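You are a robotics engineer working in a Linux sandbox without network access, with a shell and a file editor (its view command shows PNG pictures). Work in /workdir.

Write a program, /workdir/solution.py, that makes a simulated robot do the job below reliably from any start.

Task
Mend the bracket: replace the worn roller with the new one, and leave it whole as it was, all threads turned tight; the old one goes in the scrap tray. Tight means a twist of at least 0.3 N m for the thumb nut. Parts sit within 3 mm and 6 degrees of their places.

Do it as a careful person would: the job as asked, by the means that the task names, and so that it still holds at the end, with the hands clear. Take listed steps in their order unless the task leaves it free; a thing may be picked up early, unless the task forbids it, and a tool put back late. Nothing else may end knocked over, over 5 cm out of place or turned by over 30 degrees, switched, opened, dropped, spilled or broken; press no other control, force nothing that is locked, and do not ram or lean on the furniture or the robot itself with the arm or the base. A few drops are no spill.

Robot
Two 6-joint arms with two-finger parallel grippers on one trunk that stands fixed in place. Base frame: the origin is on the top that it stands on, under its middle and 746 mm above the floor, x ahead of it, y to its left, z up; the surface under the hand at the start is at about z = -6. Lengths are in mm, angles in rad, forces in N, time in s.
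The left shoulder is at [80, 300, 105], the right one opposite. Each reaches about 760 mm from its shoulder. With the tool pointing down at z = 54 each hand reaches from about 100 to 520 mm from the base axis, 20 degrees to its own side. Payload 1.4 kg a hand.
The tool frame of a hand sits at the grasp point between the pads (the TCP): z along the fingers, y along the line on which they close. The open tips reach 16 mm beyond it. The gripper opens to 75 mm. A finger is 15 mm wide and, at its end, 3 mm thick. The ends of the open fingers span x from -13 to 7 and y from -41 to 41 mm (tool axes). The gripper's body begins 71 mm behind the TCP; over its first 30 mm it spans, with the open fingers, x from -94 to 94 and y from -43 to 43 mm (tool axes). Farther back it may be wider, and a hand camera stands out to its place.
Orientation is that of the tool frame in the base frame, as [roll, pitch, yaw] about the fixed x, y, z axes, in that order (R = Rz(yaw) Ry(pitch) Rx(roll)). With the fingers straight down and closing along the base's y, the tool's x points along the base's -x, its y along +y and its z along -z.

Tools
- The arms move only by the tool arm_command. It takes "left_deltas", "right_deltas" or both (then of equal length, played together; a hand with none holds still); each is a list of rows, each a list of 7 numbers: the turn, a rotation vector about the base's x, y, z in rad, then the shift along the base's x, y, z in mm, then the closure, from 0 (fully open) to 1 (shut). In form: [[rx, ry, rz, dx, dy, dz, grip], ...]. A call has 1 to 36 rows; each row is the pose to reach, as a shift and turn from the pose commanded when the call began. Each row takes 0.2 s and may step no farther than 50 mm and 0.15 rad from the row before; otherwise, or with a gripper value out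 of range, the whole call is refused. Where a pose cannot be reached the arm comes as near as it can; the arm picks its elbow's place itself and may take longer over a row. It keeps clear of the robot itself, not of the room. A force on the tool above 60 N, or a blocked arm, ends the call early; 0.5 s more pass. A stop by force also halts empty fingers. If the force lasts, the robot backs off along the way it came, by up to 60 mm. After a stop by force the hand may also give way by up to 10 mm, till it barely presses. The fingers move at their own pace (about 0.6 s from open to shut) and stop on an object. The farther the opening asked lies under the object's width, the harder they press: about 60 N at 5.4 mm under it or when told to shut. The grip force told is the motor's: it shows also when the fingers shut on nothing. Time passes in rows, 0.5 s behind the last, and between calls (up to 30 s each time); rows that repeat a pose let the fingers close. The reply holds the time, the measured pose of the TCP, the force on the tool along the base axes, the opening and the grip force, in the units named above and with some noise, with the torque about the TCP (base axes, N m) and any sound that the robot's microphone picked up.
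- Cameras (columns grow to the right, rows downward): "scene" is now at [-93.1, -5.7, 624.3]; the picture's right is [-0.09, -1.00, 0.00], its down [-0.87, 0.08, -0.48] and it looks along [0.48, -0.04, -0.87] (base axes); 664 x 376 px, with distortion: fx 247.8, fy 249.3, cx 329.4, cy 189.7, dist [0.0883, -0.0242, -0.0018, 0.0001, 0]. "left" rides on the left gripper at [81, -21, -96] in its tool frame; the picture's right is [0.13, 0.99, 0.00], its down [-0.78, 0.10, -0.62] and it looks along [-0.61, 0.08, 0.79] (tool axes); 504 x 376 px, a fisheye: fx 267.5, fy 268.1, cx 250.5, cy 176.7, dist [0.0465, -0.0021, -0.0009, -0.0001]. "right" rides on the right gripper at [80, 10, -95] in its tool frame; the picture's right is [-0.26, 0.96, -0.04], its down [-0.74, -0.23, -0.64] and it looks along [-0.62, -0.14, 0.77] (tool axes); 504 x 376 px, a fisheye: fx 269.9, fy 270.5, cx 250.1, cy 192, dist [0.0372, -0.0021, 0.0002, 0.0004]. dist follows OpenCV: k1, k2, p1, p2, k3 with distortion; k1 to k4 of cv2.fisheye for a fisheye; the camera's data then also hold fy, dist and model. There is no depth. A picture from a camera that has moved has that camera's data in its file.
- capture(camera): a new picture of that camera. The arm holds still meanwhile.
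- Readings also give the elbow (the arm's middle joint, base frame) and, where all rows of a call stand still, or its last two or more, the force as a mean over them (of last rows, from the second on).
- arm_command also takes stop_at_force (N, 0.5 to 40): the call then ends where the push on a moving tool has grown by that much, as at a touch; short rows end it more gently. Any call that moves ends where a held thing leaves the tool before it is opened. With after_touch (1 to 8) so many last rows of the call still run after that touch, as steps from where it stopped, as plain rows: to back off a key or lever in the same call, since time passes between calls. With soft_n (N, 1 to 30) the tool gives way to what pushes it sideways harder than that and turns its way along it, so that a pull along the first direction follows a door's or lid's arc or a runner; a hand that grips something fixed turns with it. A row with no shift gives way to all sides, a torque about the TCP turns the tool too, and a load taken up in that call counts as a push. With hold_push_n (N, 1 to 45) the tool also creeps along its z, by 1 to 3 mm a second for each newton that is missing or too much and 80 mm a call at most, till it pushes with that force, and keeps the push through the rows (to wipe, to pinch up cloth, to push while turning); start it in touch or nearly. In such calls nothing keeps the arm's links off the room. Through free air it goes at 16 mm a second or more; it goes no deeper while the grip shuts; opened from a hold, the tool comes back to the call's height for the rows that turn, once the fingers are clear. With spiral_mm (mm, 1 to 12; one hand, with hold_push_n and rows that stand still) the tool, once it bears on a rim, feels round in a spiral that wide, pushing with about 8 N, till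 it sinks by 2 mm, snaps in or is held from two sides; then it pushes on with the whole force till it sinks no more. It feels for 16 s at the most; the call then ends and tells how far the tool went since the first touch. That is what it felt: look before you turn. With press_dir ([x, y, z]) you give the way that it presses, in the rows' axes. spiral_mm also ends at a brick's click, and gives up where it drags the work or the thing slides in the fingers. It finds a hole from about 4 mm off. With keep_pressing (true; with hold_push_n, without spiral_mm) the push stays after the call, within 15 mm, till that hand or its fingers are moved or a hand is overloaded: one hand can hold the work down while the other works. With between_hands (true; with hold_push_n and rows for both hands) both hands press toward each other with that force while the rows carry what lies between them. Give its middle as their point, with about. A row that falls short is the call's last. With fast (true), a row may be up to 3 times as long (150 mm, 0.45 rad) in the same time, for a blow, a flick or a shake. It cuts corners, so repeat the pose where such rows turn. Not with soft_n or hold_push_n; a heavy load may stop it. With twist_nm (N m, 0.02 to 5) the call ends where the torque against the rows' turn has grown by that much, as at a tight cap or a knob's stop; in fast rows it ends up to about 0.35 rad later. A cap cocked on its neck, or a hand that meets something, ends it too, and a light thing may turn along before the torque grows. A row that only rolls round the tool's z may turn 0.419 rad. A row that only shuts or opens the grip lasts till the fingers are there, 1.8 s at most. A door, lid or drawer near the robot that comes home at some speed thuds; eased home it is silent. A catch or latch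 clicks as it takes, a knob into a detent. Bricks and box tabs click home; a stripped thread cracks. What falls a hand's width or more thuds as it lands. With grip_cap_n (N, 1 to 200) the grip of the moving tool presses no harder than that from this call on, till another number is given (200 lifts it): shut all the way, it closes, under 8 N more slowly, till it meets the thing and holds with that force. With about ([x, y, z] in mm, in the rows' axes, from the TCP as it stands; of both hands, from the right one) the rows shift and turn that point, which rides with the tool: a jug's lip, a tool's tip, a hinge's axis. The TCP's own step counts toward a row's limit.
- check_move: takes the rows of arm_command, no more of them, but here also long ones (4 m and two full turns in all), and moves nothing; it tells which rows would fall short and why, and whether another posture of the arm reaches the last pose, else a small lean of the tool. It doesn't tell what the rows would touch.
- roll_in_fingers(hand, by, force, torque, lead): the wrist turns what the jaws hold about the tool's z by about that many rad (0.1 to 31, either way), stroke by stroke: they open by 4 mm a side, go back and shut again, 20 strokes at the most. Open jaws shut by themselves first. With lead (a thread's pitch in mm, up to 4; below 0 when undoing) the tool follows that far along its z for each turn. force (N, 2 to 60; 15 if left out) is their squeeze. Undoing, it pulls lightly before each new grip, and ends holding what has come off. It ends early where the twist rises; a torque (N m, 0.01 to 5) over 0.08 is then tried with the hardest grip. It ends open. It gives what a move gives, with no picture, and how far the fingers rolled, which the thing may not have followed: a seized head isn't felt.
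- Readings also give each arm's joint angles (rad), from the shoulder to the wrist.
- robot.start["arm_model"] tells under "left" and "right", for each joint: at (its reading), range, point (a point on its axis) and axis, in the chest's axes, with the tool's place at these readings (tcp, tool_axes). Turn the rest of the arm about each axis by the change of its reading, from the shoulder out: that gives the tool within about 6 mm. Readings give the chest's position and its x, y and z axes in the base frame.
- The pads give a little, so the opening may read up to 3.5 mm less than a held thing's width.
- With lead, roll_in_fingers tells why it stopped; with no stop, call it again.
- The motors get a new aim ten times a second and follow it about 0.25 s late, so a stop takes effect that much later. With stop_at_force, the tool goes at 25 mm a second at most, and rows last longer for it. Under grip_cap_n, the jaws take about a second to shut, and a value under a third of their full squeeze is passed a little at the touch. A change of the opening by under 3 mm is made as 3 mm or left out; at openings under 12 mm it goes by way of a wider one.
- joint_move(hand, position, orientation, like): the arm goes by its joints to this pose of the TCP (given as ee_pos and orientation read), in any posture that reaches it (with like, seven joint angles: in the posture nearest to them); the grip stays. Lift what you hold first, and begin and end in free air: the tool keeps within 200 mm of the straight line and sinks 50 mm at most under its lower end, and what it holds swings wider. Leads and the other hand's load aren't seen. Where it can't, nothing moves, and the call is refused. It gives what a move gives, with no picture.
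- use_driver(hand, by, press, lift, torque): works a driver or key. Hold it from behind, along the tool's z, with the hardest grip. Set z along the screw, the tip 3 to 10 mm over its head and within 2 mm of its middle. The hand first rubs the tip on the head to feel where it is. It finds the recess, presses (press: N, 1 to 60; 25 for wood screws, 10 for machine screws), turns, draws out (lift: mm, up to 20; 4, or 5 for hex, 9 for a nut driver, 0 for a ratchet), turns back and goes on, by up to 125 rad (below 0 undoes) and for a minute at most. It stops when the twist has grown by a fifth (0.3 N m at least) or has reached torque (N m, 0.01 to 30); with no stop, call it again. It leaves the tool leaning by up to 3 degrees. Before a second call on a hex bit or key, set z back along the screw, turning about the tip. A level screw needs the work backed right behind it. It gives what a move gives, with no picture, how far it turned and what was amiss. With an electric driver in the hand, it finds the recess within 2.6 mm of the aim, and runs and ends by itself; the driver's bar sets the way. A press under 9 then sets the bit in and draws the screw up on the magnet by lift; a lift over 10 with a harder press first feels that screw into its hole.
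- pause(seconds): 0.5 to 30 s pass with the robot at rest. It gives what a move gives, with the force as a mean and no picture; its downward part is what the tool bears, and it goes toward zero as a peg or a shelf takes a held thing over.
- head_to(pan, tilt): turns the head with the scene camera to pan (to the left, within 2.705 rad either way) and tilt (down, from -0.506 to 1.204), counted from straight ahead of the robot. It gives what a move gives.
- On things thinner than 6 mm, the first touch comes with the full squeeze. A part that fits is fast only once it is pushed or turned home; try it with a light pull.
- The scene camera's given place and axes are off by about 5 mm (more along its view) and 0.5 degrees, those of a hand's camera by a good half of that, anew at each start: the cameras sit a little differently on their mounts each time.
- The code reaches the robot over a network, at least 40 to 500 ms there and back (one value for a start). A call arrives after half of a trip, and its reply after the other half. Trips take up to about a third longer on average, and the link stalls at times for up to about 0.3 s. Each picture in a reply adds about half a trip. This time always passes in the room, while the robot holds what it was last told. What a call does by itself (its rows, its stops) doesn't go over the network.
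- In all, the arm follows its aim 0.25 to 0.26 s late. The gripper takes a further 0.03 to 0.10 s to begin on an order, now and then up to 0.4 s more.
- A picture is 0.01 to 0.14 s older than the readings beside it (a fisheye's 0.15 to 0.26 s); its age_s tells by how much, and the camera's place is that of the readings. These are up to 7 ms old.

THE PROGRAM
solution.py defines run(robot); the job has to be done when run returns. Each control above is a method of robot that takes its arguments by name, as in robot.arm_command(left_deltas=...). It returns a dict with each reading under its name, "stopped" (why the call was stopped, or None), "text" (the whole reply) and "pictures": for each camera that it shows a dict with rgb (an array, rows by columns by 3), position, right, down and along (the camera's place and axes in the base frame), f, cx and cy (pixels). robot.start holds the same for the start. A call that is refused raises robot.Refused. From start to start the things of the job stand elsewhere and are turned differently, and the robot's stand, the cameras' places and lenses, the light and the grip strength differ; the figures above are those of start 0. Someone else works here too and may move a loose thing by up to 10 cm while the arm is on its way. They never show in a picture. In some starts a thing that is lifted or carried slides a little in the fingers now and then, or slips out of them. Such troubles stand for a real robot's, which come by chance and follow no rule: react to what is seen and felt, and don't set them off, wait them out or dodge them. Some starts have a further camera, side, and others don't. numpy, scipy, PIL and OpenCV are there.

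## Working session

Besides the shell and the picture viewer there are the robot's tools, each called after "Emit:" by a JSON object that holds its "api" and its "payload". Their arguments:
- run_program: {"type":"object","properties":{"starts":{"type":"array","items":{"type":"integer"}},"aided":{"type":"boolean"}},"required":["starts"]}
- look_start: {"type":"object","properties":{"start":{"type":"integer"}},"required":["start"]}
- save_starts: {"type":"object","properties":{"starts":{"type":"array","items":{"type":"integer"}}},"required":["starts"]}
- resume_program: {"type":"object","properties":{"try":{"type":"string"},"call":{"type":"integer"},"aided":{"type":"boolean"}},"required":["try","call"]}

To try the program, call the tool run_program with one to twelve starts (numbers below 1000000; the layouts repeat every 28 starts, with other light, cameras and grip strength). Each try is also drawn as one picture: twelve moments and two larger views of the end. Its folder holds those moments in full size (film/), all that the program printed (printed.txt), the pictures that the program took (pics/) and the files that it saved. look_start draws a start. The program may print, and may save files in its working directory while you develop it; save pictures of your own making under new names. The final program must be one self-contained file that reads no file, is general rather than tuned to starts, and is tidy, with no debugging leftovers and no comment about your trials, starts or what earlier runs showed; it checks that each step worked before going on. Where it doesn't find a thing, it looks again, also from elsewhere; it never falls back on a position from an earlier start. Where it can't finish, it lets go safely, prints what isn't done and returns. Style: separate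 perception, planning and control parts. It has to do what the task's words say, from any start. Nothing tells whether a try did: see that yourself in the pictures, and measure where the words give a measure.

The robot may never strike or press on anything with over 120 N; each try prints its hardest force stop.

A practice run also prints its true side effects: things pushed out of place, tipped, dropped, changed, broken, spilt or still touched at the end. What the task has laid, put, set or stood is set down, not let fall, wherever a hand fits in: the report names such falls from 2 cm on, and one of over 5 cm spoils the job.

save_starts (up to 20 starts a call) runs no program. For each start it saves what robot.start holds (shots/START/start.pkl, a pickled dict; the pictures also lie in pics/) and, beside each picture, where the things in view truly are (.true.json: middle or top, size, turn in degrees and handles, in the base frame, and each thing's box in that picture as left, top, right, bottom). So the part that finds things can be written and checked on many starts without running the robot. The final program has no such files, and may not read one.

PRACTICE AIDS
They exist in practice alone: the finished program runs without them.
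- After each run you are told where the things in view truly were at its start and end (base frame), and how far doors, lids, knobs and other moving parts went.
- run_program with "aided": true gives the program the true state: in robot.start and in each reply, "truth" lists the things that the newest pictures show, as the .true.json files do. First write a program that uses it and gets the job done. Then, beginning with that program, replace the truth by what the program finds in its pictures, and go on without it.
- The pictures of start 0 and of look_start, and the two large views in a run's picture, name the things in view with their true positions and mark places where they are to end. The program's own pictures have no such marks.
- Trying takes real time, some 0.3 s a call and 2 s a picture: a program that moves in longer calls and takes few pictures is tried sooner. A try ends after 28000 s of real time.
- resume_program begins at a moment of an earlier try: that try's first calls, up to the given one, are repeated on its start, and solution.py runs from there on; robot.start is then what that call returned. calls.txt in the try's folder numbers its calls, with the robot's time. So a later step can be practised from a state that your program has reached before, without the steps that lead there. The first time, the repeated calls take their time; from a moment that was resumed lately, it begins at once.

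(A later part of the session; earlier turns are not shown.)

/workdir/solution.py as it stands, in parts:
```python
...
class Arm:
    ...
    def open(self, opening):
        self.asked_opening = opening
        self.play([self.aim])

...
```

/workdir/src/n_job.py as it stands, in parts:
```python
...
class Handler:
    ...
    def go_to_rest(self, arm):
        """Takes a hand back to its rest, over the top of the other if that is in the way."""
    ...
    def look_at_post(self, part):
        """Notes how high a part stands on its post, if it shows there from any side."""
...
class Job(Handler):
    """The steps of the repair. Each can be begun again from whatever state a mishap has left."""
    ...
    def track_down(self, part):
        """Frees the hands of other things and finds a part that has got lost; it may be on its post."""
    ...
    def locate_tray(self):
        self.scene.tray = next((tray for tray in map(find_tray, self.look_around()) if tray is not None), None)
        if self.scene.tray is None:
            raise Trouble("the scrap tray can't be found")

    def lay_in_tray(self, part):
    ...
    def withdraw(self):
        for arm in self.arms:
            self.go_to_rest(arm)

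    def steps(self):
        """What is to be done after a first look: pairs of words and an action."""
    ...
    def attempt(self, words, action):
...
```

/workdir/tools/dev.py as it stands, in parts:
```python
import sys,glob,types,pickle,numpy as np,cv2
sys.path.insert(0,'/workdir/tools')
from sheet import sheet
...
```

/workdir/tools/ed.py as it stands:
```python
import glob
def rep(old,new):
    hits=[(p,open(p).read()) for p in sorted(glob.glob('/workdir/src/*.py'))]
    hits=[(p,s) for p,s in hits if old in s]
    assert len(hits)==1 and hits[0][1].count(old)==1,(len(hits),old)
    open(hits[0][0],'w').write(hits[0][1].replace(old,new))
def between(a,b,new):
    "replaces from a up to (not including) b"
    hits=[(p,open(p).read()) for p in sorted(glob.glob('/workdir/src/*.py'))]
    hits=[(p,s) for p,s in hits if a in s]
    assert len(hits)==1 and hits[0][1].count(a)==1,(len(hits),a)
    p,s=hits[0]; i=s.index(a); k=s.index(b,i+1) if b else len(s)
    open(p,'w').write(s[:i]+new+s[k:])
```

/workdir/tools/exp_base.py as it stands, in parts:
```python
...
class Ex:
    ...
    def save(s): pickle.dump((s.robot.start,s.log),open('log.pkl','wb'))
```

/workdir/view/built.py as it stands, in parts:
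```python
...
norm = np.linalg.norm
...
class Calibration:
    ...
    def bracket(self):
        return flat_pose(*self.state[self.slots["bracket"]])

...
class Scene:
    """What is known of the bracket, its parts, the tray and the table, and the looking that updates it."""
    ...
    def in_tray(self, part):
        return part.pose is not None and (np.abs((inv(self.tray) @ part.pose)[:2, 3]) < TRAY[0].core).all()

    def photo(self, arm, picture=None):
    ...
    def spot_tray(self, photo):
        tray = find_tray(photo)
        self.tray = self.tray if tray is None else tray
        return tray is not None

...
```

View /workdir/runs/051_start299/film.png

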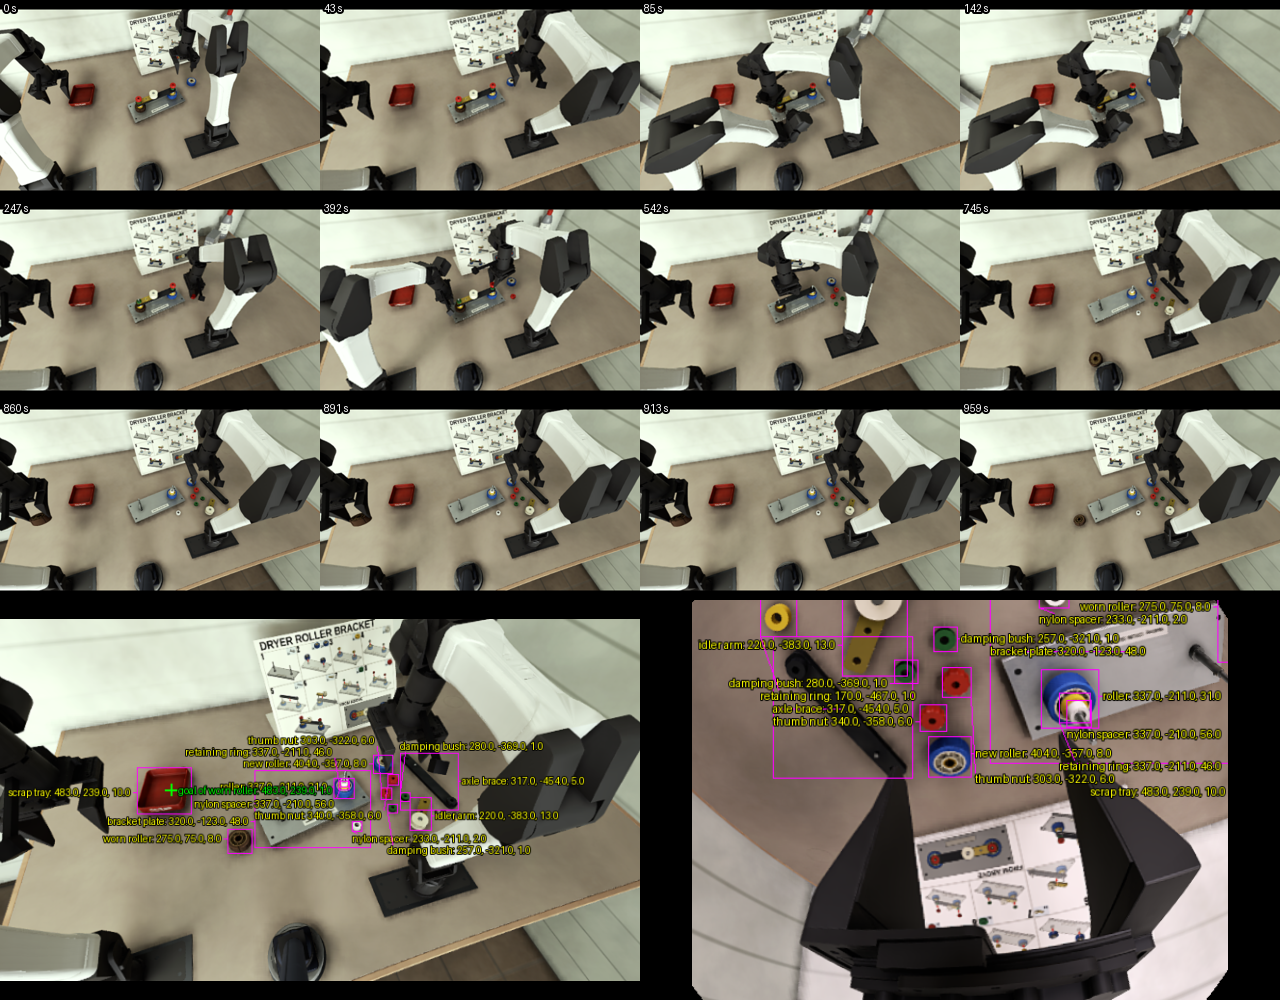

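View /workdir/runs/051_start295/film.png

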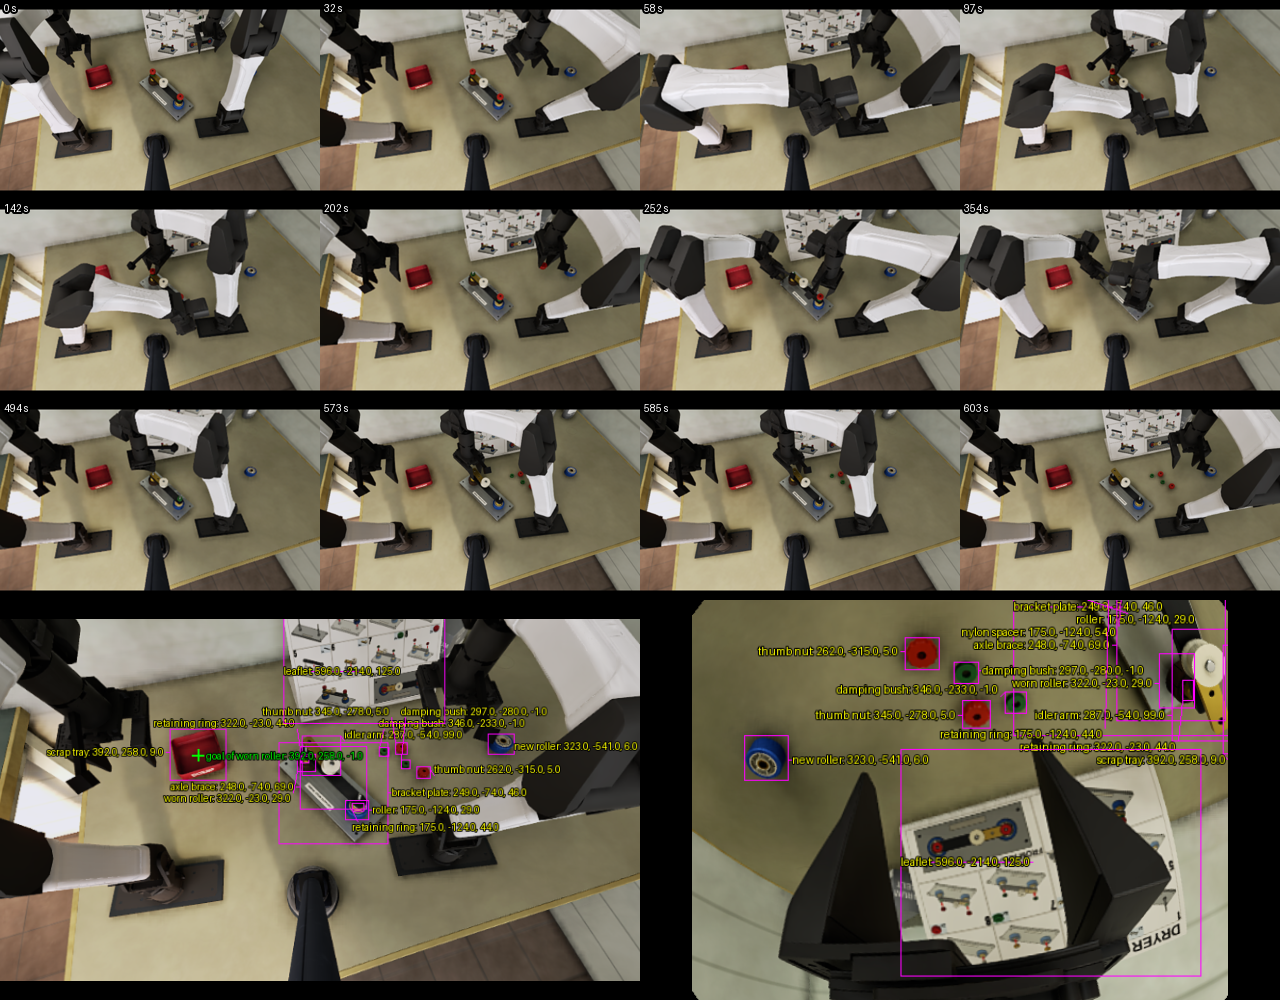

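```bash
cd /workdir; grep -n "tray" solution.py; sed -n '/^def find_tray/,/^def [a-eg-z]/p' solution.py | head -70; sed -n '/    def scrap/,/^def run/p' solution.py; ls runs/051_start299/pics | tail -30 | tr '\n' ' '; echo; ls runs/051_start295/pics | tail -24 | tr '\n' ' '
```

```text
826:def find_tray(photo):
827:    """The pose of the scrap tray, if the photo shows all of it."""
877:    """What is known of the bracket, its parts, the tray and the table, and the looking that updates it."""
885:        self.tray, self.bracket_found = None, False
914:        return [(part.kind.solids, self.pose(part)) for part in parts] + [(TRAY, self.tray)] * (self.tray is not None)
919:    def in_tray(self, part):
920:        return part.pose is not None and (np.abs((inv(self.tray) @ part.pose)[:2, 3]) < TRAY[0].core).all()
1072:        supports = self.bracket_model() + [(TRAY, self.tray)] * (self.tray is not None)
1107:        quality = match.quality + 0.08 * (kind is NUT)  # its knurls stray from a round outline
1147:        return self.spot_in_tray(part, photo)
1160:    def spot_in_tray(self, part, photo):
1161:        """Looks for the worn roller as a patch of its size that covers the tray's red floor."""
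1162:        if part.kind is not WORN_ROLLER or self.tray is None:
1164:        self.spot_tray(photo)
1166:        floor = (np.abs(apply(inv(self.tray), GRID)[..., :2]) < TRAY[0].core - 8).all(-1) & photo.shows(points)
1175:    def spot_tray(self, photo):
1176:        tray = find_tray(photo)
1177:        self.tray = self.tray if tray is None else tray
1178:        return tray is not None
2319:        self.post, self.strays = None, collections.Counter()
2337:        scene.tray = next((tray for tray in map(find_tray, photos[::-1]) if tray is not None), None)
2356:        self.strays[part] += part.rise is None
2357:        if self.strays[part] > patience:
2362:        del self.strays[part]
2369:        for part in list(self.strays):
2407:    def locate_tray(self):
2408:        self.scene.tray = next((tray for tray in map(find_tray, self.look_around()) if tray is not None), None)
2409:        if self.scene.tray is None:
2410:            raise Trouble("the scrap tray can't be found")
2412:    def lay_in_tray(self, part):
2414:        arm = min(self.arms, key=lambda arm: norm(scene.tray[:3, 3] - arm.foot))
2415:        self.fetch(arm, part, raised(scene.tray, TRAY_FLOOR))
2418:            pose = self.planner.setting(arm, part.kind, inv(part.grip), raised(scene.tray, TRAY_FLOOR))[0]
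2420:            if not scene.spot_tray(scene.photo(arm)):
2422:                self.locate_tray()
2423:            elif norm((scene.tray - pose)[:2, 3]) < 25:
2424:                pose[:2, 3] = scene.tray[:2, 3]
2427:        raise Trouble("the scrap tray isn't where it was seen")
2430:        if self.scene.tray is None:
2431:            self.locate_tray()
2435:        if not self.scene.in_tray(part):
2436:            self.lay_in_tray(part)
2437:        if not self.scene.in_tray(part):
2438:            raise Trouble(f"the {part.name} isn't in the scrap tray")
def find_tray(photo):
    """The pose of the scrap tray, if the photo shows all of it."""
    for blob in Overhead(photo, TRAY_HEIGHT / 2).blobs(RED, 80, 3):
        if 95 < blob.width < 160 and 115 < blob.length < 185 and blob.strength > 0.3:
            return flat_pose(*blob.middle[:2], blob.yaw)
    return None


# ======================================================================================
# Perception: where the things are
# ======================================================================================

FOUND = 0.72  # the share of a part's edges that has to show in a picture
FOUND_TIPPED = 0.57  # the same for a part of a vivid colour that has tipped over into its own shadow
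UNSEATED = 0.01  # the rise of a part that is at its seat but not known to be home


class Part:
    """One part. It is held by an arm, on its post at some rise over its seat, lying at a pose, or lost."""

    def __init__(self, name, kind, post=0.0, rise=0.0):
        self.name, self.kind, self.post, self.rise = name, kind, post, rise
        self.pose = self.holder = self.grip = self.first_grip = self.grip_doubt = self.last_at = None
        self.holes, self.misses, self.is_askew = {post + x for x in kind.holes}, [], False

    @property
    def seated(self):
        return self.rise == 0 and not self.holder

    @property
    def span(self):
        return self.kind.span(inv(self.grip))

    def take(self, arm, grasp):
        self.grip = self.first_grip = inv(grasp)
        self.grip_doubt = spread(1.0, 0.3, 0.5, 0.005, 0.008, 1e-4 if self.kind.is_round else 0.006)
        self.holder, self.pose, self.rise, self.is_askew, arm.load = arm, None, None, False, self

    def lose(self, pose):
        self.pose, self.rise, self.last_at = None, None, pose[:3, 3]

    def miss(self, pose):
        """Notes that it couldn't be picked up where it was seen."""
        self.misses.append(pose[:3, 3])
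        self.lose(pose)

    def misses_at(self, point):
        return sum(norm(point - miss) < 25 for miss in self.misses)


class Scene:
    """What is known of the bracket, its parts, the tray and the table, and the looking that updates it."""

    def __init__(self, robot, calibration, arms):
        self.robot, self.calibration, self.arms = robot, calibration, arms
        self.parts = {(kind, post): Part(name, kind, post) for post in (-POST_X, POST_X) for name, kind in (
            ("retaining ring", RING), ("spacer", SPACER), ("bush", BUSH), ("thumb nut", NUT))}
        self.parts[BRACE, 0] = Part("axle brace", BRACE)
        self.parts[IDLER, 0] = Part("idler arm", IDLER)
        self.tray, self.bracket_found = None, False
        self.bare, self.shaded = np.zeros((2, *GRID.shape[:2]), bool)
        self.fixed_cameras = [name for name in robot.start["pictures"] if name not in calibration.chains]
        for arm in arms:
            mount, quality = find_mount(robot.start["pictures"][arm.side], arm.stated_mount, arm.opening)
            calibration.mounts[arm.side] = mount if quality > 0.5 else arm.stated_mount

    @property
    def size(self):
        return self.calibration.size

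    def scrap(self, part):
        if self.scene.tray is None:
            self.locate_tray()
        self.track_down(part)
        if part.rise is not None:
            self.take_off(part)
        if not self.scene.in_tray(part):
            self.lay_in_tray(part)
        if not self.scene.in_tray(part):
            raise Trouble(f"the {part.name} isn't in the scrap tray")

    def withdraw(self):
        for arm in self.arms:
            self.go_to_rest(arm)

    def steps(self):
        """What is to be done after a first look: pairs of words and an action."""
        parts = self.scene.parts
        stack = [parts[kind, post] for kind in (NUT, BUSH) for post in (-POST_X, POST_X)]
        stack += [parts[IDLER, 0], parts[BRACE, 0], parts[SPACER, self.post], parts[RING, self.post]]
        steps = [(f"take off the {part.name}", functools.partial(self.remove, part)) for part in stack]
        steps += [("scrap the worn roller", functools.partial(self.scrap, parts[WORN_ROLLER, self.post]))]
        steps += [("gather fallen parts", self.gather)]
        stack = [parts[ROLLER, self.post]] + stack[::-1]
        steps += [(f"fit the {part.name}", functools.partial(self.build_up, stack[:number + 1]))
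                  for number, part in enumerate(stack)]
        return steps + [("take the hands clear", self.withdraw)]

    def attempt(self, words, action):
        for _ in range(ATTEMPTS):
            try:
                action()
                return True
            except (Trouble, self.scene.robot.Refused) as trouble:
                print(f"While trying to {words}: {trouble}")
        return False

    def unload(self, arm):
        """Lowers what a hand holds till it touches something, and lets it go there."""
        height = apply(self.scene.pose(arm.load), arm.load.kind.hull * self.scene.size)[:, 2].min()
        with contextlib.suppress(Trouble):
            arm.follow(arm.line(arm.goal, raised(arm.goal, -height - 4), 5), stop_at_force=8)
        if arm.load:
            self.release(arm.load)

    def give_up(self, undone):
        print("Not done:", "; ".join(undone))
        for arm in self.arms:
            self.attempt("lay aside what is held", lambda: arm.load and self.lay_aside(arm.load))
            self.attempt("let go of what is held", lambda: arm.load and self.unload(arm))
        self.attempt("take the hands clear", self.withdraw)


def run(robot):
861_left.json 861_left.png 864_scene.json 864_scene.png 866_left.json 866_left.png 869_scene.json 869_scene.png 871_left.json 871_left.png 874_scene.json 874_scene.png 876_left.json 876_left.png 879_scene.json 879_scene.png 882_left.json 882_left.png 885_scene.json 885_scene.png 887_left.json 887_left.png 890_scene.json 890_scene.png 894_left.json 894_left.png 896_left.json 896_left.png 905_left.json 905_left.png 
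371_right.json 371_right.png 372_scene.json 372_scene.png 374_right.json 374_right.png 375_scene.json 375_scene.png 377_right.json 377_right.png 378_scene.json 378_scene.png 380_right.json 380_right.png 381_scene.json 381_scene.png 383_right.json 383_right.png 384_scene.json 384_scene.png 386_right.json 386_right.png 387_scene.json 387_scene.png 
```

```bash
cd /workdir; python - <<'EOF'
from PIL import Image
fs=['runs/051_start299/pics/861_left.png','runs/051_start299/pics/887_left.png','runs/051_start295/pics/371_right.png','runs/051_start295/pics/386_right.png']
im=Image.new('RGB',(1008,752))
for i,f in enumerate(fs): im.paste(Image.open(f),(504*(i%2),376*(i//2)))
im.save('/tmp/four.png')
EOF
sed -n 2344,2428p solution.py; grep -n "    def take_off" -A48 solution.py; sed -n 896,921p solution.py; grep -n "def look_around" -A22 solution.py; grep -n "def post_views" -A14 solution.py; grep -n "def height_over_seat" -A28 solution.py; ls runs/051_start295/pics | grep png | tail -24 | tr '\n' ' '; tail -48 runs/051_start295/calls.txt | tr '\n' ';'
```

```text
    def track_down(self, part):
        """Frees the hands of other things and finds a part that has got lost; it may be on its post."""
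        for arm in self.arms:
            if arm.load not in (None, part):
                self.lay_aside(arm.load)
        if self.scene.pose(part) is None and norm((part.last_at - self.scene.seat(part)[:3, 3])[:2]) < 100:
            self.look_at_post(part)
        if self.scene.pose(part) is None:
            self.search(part)

    def remove(self, part, patience=3):
        """Takes a part off and lays it aside. If it falls, only so many tries are made to get it back for now."""
        self.strays[part] += part.rise is None
        if self.strays[part] > patience:
            return part.misses.clear()
        self.track_down(part)
        if part.rise is None and not part.holder:
            self.fetch(self.worker, part, self.scene.on_bracket(part.post, HOVER))
        del self.strays[part]
        if not part.holder:
            {NUT: self.unscrew, RING: self.pull_off_ring}.get(part.kind, self.take_off)(part)
        self.lay_aside(part)

    def gather(self):
        """Gets back the parts that fell where the rest of the bracket hid them or hemmed them in."""
        for part in list(self.strays):
            self.remove(part, np.inf)

    def put_on_post(self, part):
        """Gets a part, that is held or already on its post, as far down as it slides."""
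        if part.holder:
            self.line_up(part)
        else:
            self.reach_down_to(part, self.planner.post_grasp(self.worker, part))
            self.grip(self.worker, part)
        self.slide_down(part, SEATS[part.kind] + THREAD_LENGTH * (part.kind is NUT))

    def install(self, part):
        self.track_down(part)
        if part.rise is None:
            self.fetch(self.worker, part, self.scene.on_bracket(part.post, HOVER))
            self.worker.sounds = ""
        if part.kind is NUT:
            with self.plate_held(part) as strokes:
                self.put_on_post(part)
                self.screw_on(part, *strokes)
        else:
            self.put_on_post(part)
            self.release(part, rise=UNSEATED)
        if part.kind is RING and not self.press_on_ring(part):
            self.take_off(part)  # its faces look alike, but it only snaps on one way up
            self.lay_aside(part)
            part.pose = part.pose @ pose_of(UP * RING.height * self.scene.size, (np.pi, 0, 0))
            raise Trouble("the retaining ring doesn't snap on this way up")
        self.look_at_post(part)
        if not part.seated:
            raise Trouble(f"the {part.name} isn't on its seat")

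    def build_up(self, parts):
        for part in parts:
            if not part.seated:
                self.install(part)

    def locate_tray(self):
        self.scene.tray = next((tray for tray in map(find_tray, self.look_around()) if tray is not None), None)
        if self.scene.tray is None:
            raise Trouble("the scrap tray can't be found")

    def lay_in_tray(self, part):
        scene = self.scene
        arm = min(self.arms, key=lambda arm: norm(scene.tray[:3, 3] - arm.foot))
        self.fetch(arm, part, raised(scene.tray, TRAY_FLOOR))
        for _ in range(3):
            self.make_way(arm)
            pose = self.planner.setting(arm, part.kind, inv(part.grip), raised(scene.tray, TRAY_FLOOR))[0]
            arm.travel(arm.overhead(pose @ inv(part.grip)))
            if not scene.spot_tray(scene.photo(arm)):
                self.go_to_rest(arm)
                self.locate_tray()
            elif norm((scene.tray - pose)[:2, 3]) < 25:
                pose[:2, 3] = scene.tray[:2, 3]
                arm.move(arm.overhead(pose @ inv(part.grip)))
                return self.set_down(part, pose)
        raise Trouble("the scrap tray isn't where it was seen")

2088:    def take_off(self, part):
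2089-        self.make_way(self.worker)
2090-        self.reach_down_to(part, self.planner.post_grasp(self.worker, part))
2091-        self.grip(self.worker, part)
2092-        self.draw_off(part)
2093-
2094-    def line_up(self, part):
2095-        """Brings a held part just over its post."""
2096-        arm, scene = part.holder, self.scene
2097-        self.make_way(arm)
2098-        over = scene.on_bracket(part.post, HOVER)
2099-        spin = inv(over) @ self.planner.setting(arm, part.kind, inv(part.grip), over, 1.0)[0]
2100-
2101-        def aim(height=HOVER):
2102-            return scene.on_bracket(part.post, height) @ spin @ inv(part.grip)
2103-        photo = self.hover(arm, lambda: aim(HOVER + 8))
2104-        if not scene.gauge(part, photo):
2105-            part.is_askew = True
2106-            raise Trouble(f"the {part.name} sits askew in the fingers")
2107-        gone = scene.missing_under(part, photo)
2108-        if gone:
2109-            gone.lose(scene.seat(gone))
2110-            raise Trouble(f"the {gone.name} has left its post")
2111-        arm.move(aim(), 4)
2112-        scene.gauge(part, self.look_at_bracket(arm))
2113-        arm.move(aim(POST_TOP + 3), 2)
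2114-        arm.settle(0.9, np.ptp(part.kind.holes) / 2)
2115-
2116-    def push_to(self, part, height, below):
2117-        """Lowers a part on its post to a height and pushes on lightly. Tells whether it gets below the other one."""
2118-        arm, scene = part.holder, self.scene
2119-        goal = raised(arm.goal, height * scene.size - (arm.goal @ part.grip)[2, 3])
2120-        if self.height_of(part) > height + 10:
2121-            arm.move(raised(goal, 5), 5)
2122-        arm.move(goal, 2)
2123-        arm.play([arm.aim + arm.lead_for(-UP * force) for force in (0.7, 1.4, 2.0)])
2124-        for sideways in (1.0, 1.5, 2.0, 2.5, 3.0):
2125-            if self.height_of(part) < below:
2126-                break
2127-            self.wiggle(part, sideways, 0.2)
2128-            if norm(apply(scene.pose(part) - scene.seat(part), part.kind.grip_point)[:2]) > 4.5:
2129-                return False
2130-        return self.height_of(part) < below
2131-
2132-    def slide_down(self, part, floor):
2133-        """Slides a held part down its post to about the floor, working it past the edges on the way."""
2134-        edges = [edge for edge in (POST_TOP, PIN_TOP if part.kind is IDLER else SHANK_TOP)
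2135-                 if floor < edge < self.height_of(part) + 2]
2136-        if not (all(self.push_to(part, edge - 1.5, edge - 2.7) for edge in edges)
    def on_bracket(self, x, z, y=0.0):
        return self.calibration.bracket @ pose_of(np.array([x, y, z]) * self.size)

    def seat(self, part):
        return self.on_bracket(part.post, SEATS[part.kind])

    def pose(self, part):
        if part.holder:
            return part.holder.tool @ part.grip
        return part.pose if part.rise is None else raised(self.seat(part), part.rise)

    def bracket_model(self, but=None):
        parts = [part for part in self.parts.values() if part.seated and part is not but]
        return [(PLATE, self.calibration.bracket)] + [(part.kind.mounted, self.seat(part)) for part in parts]

    def loose_model(self, but=None, held=True):
        parts = [part for part in self.parts.values() if part is not but and not part.seated
                 and (held if part.holder else self.pose(part) is not None)]
        return [(part.kind.solids, self.pose(part)) for part in parts] + [(TRAY, self.tray)] * (self.tray is not None)

    def over_plate(self, point):
        return (np.abs(apply(inv(self.calibration.bracket), point)[:2]) < PLATE[0].core * self.size).all()

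    def in_tray(self, part):
        return part.pose is not None and (np.abs((inv(self.tray) @ part.pose)[:2, 3]) < TRAY[0].core).all()

1875:    def look_around(self):
1876-        """Photos from the fixed cameras, then from each hand in turn, near and far."""
1877-        yield from map(self.scene.chart_table, self.scene.fixed_photos())
1878-        for radius, arm in itertools.product((DRAWN_IN, 315), (self.worker, self.helper)):
1879-            for tool in self.planner.table_views(arm, radius):
1880-                yield self.look_from(arm, tool)
1881-            yield from map(self.scene.chart_table, self.scene.fixed_photos())
1882-
1883-    def look_at(self, point):
1884-        """Photos of a place from close by."""
1885-        arm = min(self.arms, key=lambda arm: norm(point - arm.foot) - 150 * (arm is self.worker))
1886-        self.make_way(arm)
1887-        for tool in self.planner.views_of(arm, point):
1888-            yield self.look_from(arm, tool)
1889-
1890-    def look_at_bracket(self, arm):
1891-        photo = self.scene.look_at_bracket(arm)
1892-        if not photo:
1893-            any(map(self.scene.follow_bracket, self.scene.fixed_photos()))
1894-            raise Trouble("the bracket isn't where it was")
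1895-        return photo
1896-
1897-    def hover(self, arm, aim, opening=None):
1390:    def post_views(self, arm, part):
1391-        """That grasp, then the same rolled to either side where the hand may hover so over the post."""
1392-        grasp = self.post_grasp(arm, part)
1393-        yield grasp
1394-        for rolled in (grasp @ flat_pose(0, 0, roll) for roll in (1.0, -1.0)):
1395-            if arm.may_go(arm.overhead(self.scene.seat(part) @ rolled)):
1396-                yield rolled
1397-
1398-    def suits(self, arm, part, onward):
1399-        """Whether an arm holds a part so that it can bring it to a pose."""
1400-        return part.holder is arm and not part.is_askew and abs(lean_of(inv(part.grip))) < 0.55 and \
1401-            self.setting(arm, part.kind, inv(part.grip), onward)[1] < 0.2
1402-
1403-    def upright_grasps(self, arm, part, onward):
1404-        """Costs and grasps with which the arm can also hold the part at the onward pose, if there is one."""
1202:    def height_over_seat(self, part, photo):
1203-        """How far a part stands above its seat, on its post or cocked on the post's end; None if it isn't there."""
1204-        best, top = (0.48, None), POST_TOP - SEATS[part.kind]
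1205-        guesses = [(0, 0.005, 0.0)] + [(rise, 0.02, 0.15) for rise in np.arange(8, top, 8)]
1206-        for guess, tilt, handicap in guesses + [(top * self.size - 4, 0.25, 0.25)] * part.kind.is_round:
1207-            if best[0] < 0.8:
1208-                match = self.match_on_post(part, photo, guess, 4, tilt)
1209-                rise = guess + match.offset[2]
1210-                best = max(best, ((match.quality - handicap) * (rise > -4), rise), key=score_of)
1211-        return best[1]
1212-
1213-    def missing_under(self, part, photo):
1214-        """The part on which this one is to lie, if a photo shows that it is gone."""
1215-        below = [other for other in self.parts.values()
1216-                 if other.seated and other.last_at is not None and other.holes & part.holes]
1217-        for other in sorted(below, key=lambda other: SEATS[other.kind])[-1:]:
1218-            match = self.match_on_post(other, photo, 0, 2)
1219-            if match.count >= 15 and match.quality < 0.25:
1220-                return other
1221-        return None
1222-
1223-
1224-# ======================================================================================
1225-# Planning
1226-# ======================================================================================
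1227-
1228-POINTING_DOWN = np.diag([-1.0, 1.0, -1.0, 1.0])
1229-TO_TIPS = pose_of((0, 0, TIP))
1230-KNUCKLE = (-94, 0, -90)  # where the gripper's body stands out farthest, in the tool frame
317_right.png 319_right.png 325_right.png 328_right.png 339_right.png 341_right.png 347_right.png 350_right.png 363_right.png 366_right.png 368_right.png 369_scene.png 371_right.png 372_scene.png 374_right.png 375_scene.png 377_right.png 378_scene.png 380_right.png 381_scene.png 383_right.png 384_scene.png 386_right.png 387_scene.png 297 528.0 s arm_command;298 528.1 s capture;299 529.3 s arm_command;300 530.8 s arm_command;301 531.7 s arm_command;302 532.7 s arm_command;303 534.2 s arm_command;304 534.3 s capture;305 536.1 s arm_command;306 540.0 s arm_command;307 540.1 s capture;308 541.2 s arm_command;309 542.8 s arm_command;310 544.1 s arm_command;311 545.5 s arm_command;312 546.8 s arm_command;313 548.1 s arm_command;314 548.5 s check_move;315 550.0 s arm_command;316 551.1 s arm_command;317 552.2 s arm_command;318 553.9 s arm_command;319 554.0 s capture;320 554.9 s check_move;321 557.9 s arm_command;322 558.1 s capture;323 562.0 s arm_command;324 562.1 s capture;325 563.5 s capture;326 566.9 s arm_command;327 567.0 s capture;328 568.4 s capture;329 571.9 s arm_command;330 572.1 s capture;331 573.5 s capture;332 576.9 s arm_command;333 577.1 s capture;334 578.9 s capture;335 582.8 s arm_command;336 582.9 s capture;337 584.8 s capture;338 588.7 s arm_command;339 588.9 s capture;340 590.7 s capture;341 594.7 s arm_command;342 594.8 s capture;343 596.5 s capture;344 602.7 s arm_command;
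```

View /tmp/four.png

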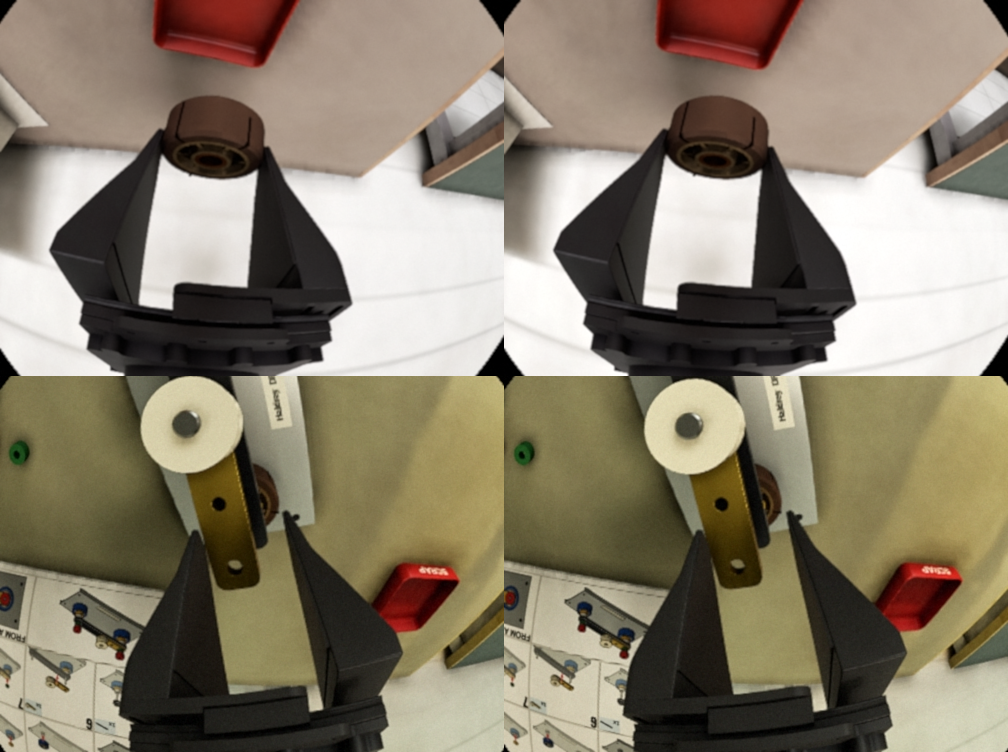

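```bash
cd /workdir; cp solution.py /tmp/solution_051.py; rm -rf /tmp/src_051; cp -r src /tmp/src_051; cat > /tmp/e.py <<'EOF'
import sys
sys.path.insert(0,'/workdir/tools')
from ed import *
rep('''    def lay_in_tray(self, part):
        scene = self.scene
''','''    def lay_in_tray(self, part):
        """A leaning hand's camera may show only part of the tray; another camera then has to confirm its place."""
        scene, confirmed = self.scene, False
''')
rep('''            if not scene.spot_tray(scene.photo(arm)):
                self.go_to_rest(arm)
                self.locate_tray()
''','''            if not (scene.spot_tray(scene.photo(arm)) or confirmed):
                self.go_to_rest(arm)
                self.locate_tray()
                confirmed = norm((scene.tray - pose)[:2, 3]) < 25
''')
rep('''< 100:
            self.look_at_post(part)
''','''< 100:
            try:
                self.look_at_post(part)
            except Trouble as trouble:  # the part may lie across the bracket and hide it
                print(f"While looking for the {part.name} on its post: {trouble}")
                part.rise = None
''')
EOF
python /tmp/e.py; cat src/*.py > /tmp/solution_052.py; diff /tmp/solution_051.py /tmp/solution_052.py
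cp /tmp/solution_052.py candidate.py
cat > solution.py <<'EOF'
import sys, time
sys.path.insert(0, "/workdir")
import candidate as c
import numpy as np


class TimeUp(BaseException):
    pass


class Capped:
    def __init__(self, robot):
        self._robot, self._end = robot, time.time() + 14 * 60
        self.start, self.Refused, self._calls = robot.start, robot.Refused, 0

    def __getattr__(self, name):
        self._calls += 1
        if time.time() > self._end or self._calls > 430:
            raise TimeUp()
        return getattr(self._robot, name)


def run(robot):
    try:
        job = c.Job(Capped(robot))
        job.attempt("look", job.get_bearings)
        scene = job.scene
        if np.linalg.norm(scene.calibration.bracket[:2, 3] - (249, -73)) < 14:
            for words, action in job.steps()[:5]:
                print(words, job.attempt(words, action))
        else:
            part = scene.parts[c.ROLLER, job.post]
            c.Scene.spot_tray = lambda self, photo: False
            print("tray test", job.attempt("tray", lambda: (job.track_down(part), scene.in_tray(part) or job.lay_in_tray(part))))
            print("in tray", scene.in_tray(part), scene.tray[:3, 3])
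        job.withdraw()
    except TimeUp:
        print("practice cap reached")
EOF
python -c "import solution"; sed -n '/^def run/,$p' candidate.py; grep -n "    def set_down" -A28 candidate.py
```

```text
2350c2350,2354
<             self.look_at_post(part)
---
>             try:
>                 self.look_at_post(part)
>             except Trouble as trouble:  # the part may lie across the bracket and hide it
>                 print(f"While looking for the {part.name} on its post: {trouble}")
>                 part.rise = None
2413c2417,2418
<         scene = self.scene
---
>         """A leaning hand's camera may show only part of the tray; another camera then has to confirm its place."""
>         scene, confirmed = self.scene, False
2420c2425
<             if not scene.spot_tray(scene.photo(arm)):
---
>             if not (scene.spot_tray(scene.photo(arm)) or confirmed):
2422a2428
>                 confirmed = norm((scene.tray - pose)[:2, 3]) < 25
def run(robot):
    job = Job(robot)
    if not job.attempt("find the things", job.get_bearings):
        return job.give_up(["the whole repair"])
    steps = job.steps()
    for number, (words, action) in enumerate(steps):
        if not job.attempt(words, action):
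            return job.give_up([words for words, _ in steps[number:]])
    print("The roller is replaced and both thumb nuts are tight.")
2004:    def set_down(self, part, pose):
2005-        """Lowers a held part till it bears on what is under the pose, lets it go and sees that it stays."""
2006-        arm, scene, kind = part.holder, self.scene, part.kind
2007-        arm.move(raised(pose, 18) @ inv(part.grip), 18)
2008-        scene.gauge(part, scene.photo(arm))
2009-        arm.move(raised(pose, 7) @ inv(part.grip), 6)
2010-        arm.settle(2.0)
2011-        for depth in (4, 7, 10):
2012-            arm.move(raised(pose, -depth) @ inv(part.grip), 3)
2013-            if scene.pose(part)[2, 3] > pose[2, 3] - depth + 1.5:
2014-                break
2015-        rest = scene.pose(part)
2016-        level = apply(rest, kind.hull * scene.size)[:, 2].min()
2017-        arm.move(raised(arm.goal, 2))
2018-        self.release(part, kind.resting(levelled(rest), scene.size, level) if is_upright(rest) else rest)
2019-        arm.move(backed_off(arm.goal, 45), 12)
2020-        if not scene.spot(part, scene.photo(arm)):
2021-            part.lose(rest)
2022-            raise Trouble(f"the {part.name} didn't stay where it was put")
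2023-
2024-    def lay_aside(self, part, taker=None):
2025-        """Sets a held part down on a free place of the table."""
2026-        arm, scene = part.holder, self.scene
2027-        self.make_way(arm)
2028-        for _ in range(5):
2029-            pose = self.planner.parking(arm, part, taker or arm, None if taker else self.helper)
2030-            arm.travel(arm.overhead(pose @ inv(part.grip)))
2031-            if scene.is_free(part.kind, pose, scene.photo(arm)):
2032-                return self.set_down(part, pose)
```

Emit:
{"api": "run_program", "payload": {"starts": [295,299,297], "aided": true}}

```text
start 295: the program ran to its end; ended at 355 s after 186 calls; force stops 0; side effects: dr plate is still touched; dr nut1 is still touched; picture: runs/052_start295/film.png
truly, at the start (base frame, mm): bracket plate middle [249.0, -73.0, 46.0], turned -145.0 degrees; new roller middle [323.0, -541.0, 6.0], turned -78.0 degrees; roller middle [175.0, -124.0, 29.0], turned -145.0 degrees; axle brace middle [249.0, -73.0, 69.0], turned -145.0 degrees; idler arm middle [289.0, -45.0, 86.0], turned -145.0 degrees; damping bush middle [322.0, -22.0, 81.0], turned -145.0 degrees; damping bush middle [175.0, -124.0, 81.0], turned -145.0 degrees; retaining ring middle [322.0, -22.0, 44.0], turned -145.0 degrees; retaining ring middle [175.0, -124.0, 44.0], turned -145.0 degrees; thumb nut middle [322.0, -22.0, 97.0], turned 71.0 degrees; thumb nut middle [175.0, -124.0, 95.0], turned -145.0 degrees; worn roller middle [322.0, -22.0, 29.0], turned -145.0 degrees; scrap top [392.0, 258.0, -1.0], turned -76.0 degrees; scrap tray middle [392.0, 258.0, 9.0], turned -76.0 degrees; leaflet middle [596.0, -214.0, 125.0], turned -83.0 degrees; drum belt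 box middle [728.0, -522.0, 38.0], turned -48.0 degrees
truly, at the end (base frame, mm): bracket plate middle [249.0, -74.0, 46.0], turned -145.0 degrees; new roller middle [323.0, -541.0, 6.0], turned -78.0 degrees; roller middle [176.0, -125.0, 29.0], turned -145.0 degrees; nylon spacer middle [322.0, -23.0, 54.0], turned -145.0 degrees; axle brace middle [249.0, -74.0, 69.0], turned -145.0 degrees; idler arm middle [289.0, -46.0, 86.0], turned -145.0 degrees; damping bush middle [322.0, -23.0, 81.0], turned -145.0 degrees; damping bush middle [176.0, -125.0, 81.0], turned -145.0 degrees; retaining ring middle [322.0, -23.0, 44.0], turned -145.0 degrees; retaining ring middle [176.0, -125.0, 44.0], turned -145.0 degrees; thumb nut middle [345.0, -278.0, 5.0], turned 120.0 degrees; thumb nut middle [176.0, -125.0, 99.0], turned 45.0 degrees; worn roller middle [322.0, -23.0, 29.0], turned -145.0 degrees; scrap top [392.0, 258.0, -1.0], turned -76.0 degrees; leaflet middle [596.0, -214.0, 125.0], turned -83.0 degrees; scrap tray middle [392.0, 258.0, 9.0], turned -76.0 degrees
take off the thumb nut True
practice cap reached

start 299: the program ran to its end; ended at 127 s after 84 calls; force stops 0; side effects: none; picture: runs/052_start299/film.png
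truly, at the start (base frame, mm): bracket plate middle [320.0, -123.0, 48.0], turned -80.0 degrees; new roller middle [404.0, -357.0, 8.0], turned -69.0 degrees; roller middle [336.0, -211.0, 31.0], turned -80.0 degrees; axle brace middle [320.0, -123.0, 71.0], turned -80.0 degrees; idler arm middle [311.0, -74.0, 88.0], turned -80.0 degrees; damping bush middle [304.0, -34.0, 83.0], turned -80.0 degrees; damping bush middle [336.0, -211.0, 83.0], turned -80.0 degrees; retaining ring middle [304.0, -34.0, 46.0], turned -80.0 degrees; retaining ring middle [336.0, -211.0, 46.0], turned -80.0 degrees; thumb nut middle [304.0, -34.0, 97.0], turned -80.0 degrees; thumb nut middle [336.0, -211.0, 97.0], turned -80.0 degrees; worn roller middle [304.0, -34.0, 31.0], turned -80.0 degrees; scrap top [483.0, 239.0, 1.0], turned -99.0 degrees; scrap tray middle [483.0, 239.0, 10.0], turned -99.0 degrees; leaflet middle [662.0, -284.0, 126.0], turned -84.0 degrees
truly, at the end (base frame, mm): bracket plate middle [320.0, -123.0, 48.0], turned -80.0 degrees; new roller middle [487.0, 254.0, 12.0], turned 92.0 degrees; roller middle [336.0, -211.0, 31.0], turned -80.0 degrees; nylon spacer middle [304.0, -34.0, 56.0], turned -80.0 degrees; nylon spacer middle [336.0, -211.0, 56.0], turned -80.0 degrees; axle brace middle [320.0, -123.0, 71.0], turned -80.0 degrees; idler arm middle [311.0, -74.0, 88.0], turned -80.0 degrees; damping bush middle [304.0, -34.0, 83.0], turned -80.0 degrees; damping bush middle [336.0, -211.0, 83.0], turned -80.0 degrees; retaining ring middle [304.0, -34.0, 46.0], turned -80.0 degrees; retaining ring middle [336.0, -211.0, 46.0], turned -80.0 degrees; thumb nut middle [304.0, -34.0, 97.0], turned -80.0 degrees; thumb nut middle [336.0, -211.0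, 97.0], turned -80.0 degrees; worn roller middle [304.0, -34.0, 31.0], turned -80.0 degrees; scrap top [484.0, 242.0, 1.0], turned -99.0 degrees; scrap tray middle [484.0, 242.0, 10.0], turned -99.0 degrees
tray test True
in tray True [486.04055786 250.74325562   0.        ]

start 297: the program ran to its end; ended at 132 s after 94 calls; force stops 0; side effects: none; picture: runs/052_start297/film.png
truly, at the start (base frame, mm): bracket plate middle [254.0, -55.0, 45.0], turned -28.0 degrees; new roller middle [369.0, -222.0, 5.0], turned 61.0 degrees; roller middle [333.0, -97.0, 28.0], turned -28.0 degrees; nylon spacer middle [175.0, -14.0, 53.0], turned -28.0 degrees; nylon spacer middle [333.0, -97.0, 53.0], turned -28.0 degrees; axle brace middle [254.0, -55.0, 68.0], turned -28.0 degrees; idler arm middle [211.0, -33.0, 85.0], turned -28.0 degrees; damping bush middle [175.0, -14.0, 80.0], turned -28.0 degrees; damping bush middle [333.0, -97.0, 80.0], turned -28.0 degrees; retaining ring middle [175.0, -14.0, 43.0], turned -28.0 degrees; retaining ring middle [333.0, -97.0, 43.0], turned -28.0 degrees; thumb nut middle [175.0, -14.0, 95.0], turned 99.0 degrees; thumb nut middle [333.0, -97.0, 95.0], turned 23.0 degrees; worn roller middle [175.0, -14.0, 28.0], turned -28.0 degrees; scrap top [490.0, 247.0, -2.0], turned -82.0 degrees; scrap tray middle [490.0, 247.0, 7.0], turned -82.0 degrees
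truly, at the end (base frame, mm): bracket plate middle [254.0, -55.0, 45.0], turned -28.0 degrees; new roller middle [492.0, 255.0, 9.0], turned 159.0 degrees; roller middle [333.0, -97.0, 28.0], turned -28.0 degrees; nylon spacer middle [175.0, -14.0, 53.0], turned -28.0 degrees; nylon spacer middle [333.0, -97.0, 53.0], turned -28.0 degrees; axle brace middle [254.0, -55.0, 68.0], turned -28.0 degrees; idler arm middle [211.0, -33.0, 85.0], turned -28.0 degrees; damping bush middle [175.0, -14.0, 80.0], turned -28.0 degrees; damping bush middle [333.0, -97.0, 80.0], turned -28.0 degrees; retaining ring middle [175.0, -14.0, 43.0], turned -28.0 degrees; retaining ring middle [333.0, -97.0, 43.0], turned -28.0 degrees; thumb nut middle [175.0, -14.0, 95.0], turned 99.0 degrees; thumb nut middle [333.0, -97.0, 95.0], turned 23.0 degrees; worn roller middle [175.0, -14.0, 28.0], turned -28.0 degrees; scrap top [490.0, 247.0, -2.0], turned -82.0 degrees; scrap tray middle [490.0, 247.0, 7.0], turned -82.0 degrees
tray test True
in tray True [487.54623413 254.63076782   0.        ]
```

```bash
cd /workdir; cp solution.py /tmp/harness.py; cp /tmp/solution_052.py solution.py
```

```text
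(no output)
```

```bash
cd /workdir; cmp solution.py /tmp/solution_052.py && echo "solution.py is the candidate"; cat src/*.py | cmp - solution.py && echo "matches src"; python tools/unused.py; grep -n "^import\|^from\|open(\|candidate\|truth" solution.py | grep -v "arm.open\|def open\|helper.open"; grep -n "    def spot(" -A42 solution.py; sed -n 1918,1945p solution.py
```

```text
solution.py is the candidate
matches src
unused ['_', 'run']
2497 lines; long: []
6:import collections
7:import contextlib
8:import copy
9:import functools
10:import itertools
11:import re
13:import cv2
14:import numpy as np
15:from scipy import ndimage
16:from scipy.spatial.distance import cdist
17:from scipy.spatial.transform import Rotation
1831:        self.open(part.span + 12)
1135:    def spot(self, part, photo):
1136-        """Looks for a loose part in a photo, first where it lay last, and notes its pose."""
1137-        best = (0, None) if part.pose is None else self.refit(part, photo)
1138-        if best[0] < FOUND or not is_upright(best[1]):
1139-            hints, room = list(self.hints(part, photo))[:25 if part.kind is SPACER else 4], self.room()
1140-            for falls, hint in [([None], hint) for hint in hints] + [(part.kind.falls, hint) for hint in hints[:4]]:
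1141-                fits = (fit for fall in falls if best[0] < 0.9 for fit in self.fits(part, photo, hint, fall))
1142-                on_table = (fit for fit in fits if at_cells(room, fit[1][:3, 3]) > 20 - 1.3 * part.kind.cue.width)
1143-                best = max([best, *on_table], key=score_of)
1144-        if best[0] >= FOUND or (part.kind.is_vivid and best[0] >= FOUND_TIPPED and not is_upright(best[1])):
1145-            part.pose = best[1]
1146-            return True
1147-        return self.spot_in_tray(part, photo)
1148-
1149-    def is_gone(self, part, photo):
1150-        """Looks once more at a loose part. It doesn't count as gone where its place is hidden."""
1151-        hull, others = apply(part.pose, part.kind.hull * self.size), self.bracket_model() + self.loose_model(but=part)
1152-        return photo.unhidden(hull, others, self.size).mean() > 0.3 and not self.spot(part, photo)
1153-
1154-    def neighbours(self, part, reach):
1155-        """The loose parts that lie within a reach of where this one is gripped, the nearest first."""
1156-        gaps = {other: gap_to([(other.kind.solids, other.pose)], self.size, apply(part.pose, part.kind.waist))
1157-                for other in self.parts.values() if other is not part and other.pose is not None}
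1158-        return [other for other in sorted(gaps, key=gaps.get) if gaps[other] < reach and other.kind is not WORN_ROLLER]
1159-
1160-    def spot_in_tray(self, part, photo):
1161-        """Looks for the worn roller as a patch of its size that covers the tray's red floor."""
1162-        if part.kind is not WORN_ROLLER or self.tray is None:
1163-            return False
1164-        self.spot_tray(photo)
1165-        points = GRID + 20 * UP
1166-        floor = (np.abs(apply(inv(self.tray), GRID)[..., :2]) < TRAY[0].core - 8).all(-1) & photo.shows(points)
1167-        redness = photo.tones(points, RED)
1168-        red = np.percentile(redness[floor], 80) if floor.sum() > 600 else 0
1169-        depth = depth_in(floor & ndimage.binary_closing(redness < 0.75 * red, iterations=2))
1170-        if red < 0.65 or not 20 < depth.max() < 40:
1171-            return False
1172-        part.pose = flat_pose(*GRID[depth == depth.max()][0, :2], z=TRAY_FLOOR)
1173-        return True
1174-
1175-    def spot_tray(self, photo):
1176-        tray = find_tray(photo)
1177-        self.tray = self.tray if tray is None else tray
    def search(self, part):
        """Finds a loose part: near where it was lost, or wherever a patch of its colour shows from afar."""
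        scene, visited = self.scene, []

        def is_at(point):
            if point is None or len(visited) > 6 or any(norm((point - other)[:2]) < 60 for other in visited):
                return False
            visited.append(point)
            return any(scene.spot(part, photo) for photo in self.look_at(point))

        def shows(photo):
            leads = (photo.on_level(pixel, level) for pixel, level, _ in scene.hints(part, photo))
            return scene.spot(part, photo) or any(map(is_at, list(leads)[:2]))
        if not (is_at(part.last_at) or any(map(shows, self.look_around()))):
            part.misses.clear()
            part.lose(scene.seat(part))
            raise Trouble(f"the {part.name} can't be found")
        self.review(scene.neighbours(part, np.ptp(part.kind.hull[:, 0]) / 2 + 40), apply(part.pose, part.kind.waist))

    def review(self, parts, point):
        """Looks how some parts round a place lie, after another has fallen among them."""
        for photo in itertools.islice(self.look_at(point), 1 if parts else 0):
            for part in parts:
                if self.scene.is_gone(part, photo):
                    part.lose(part.pose)

    def grip(self, arm, part, squeeze=None):
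        """Settles the open fingers round a part, shuts them and notes how it sits in them."""
```

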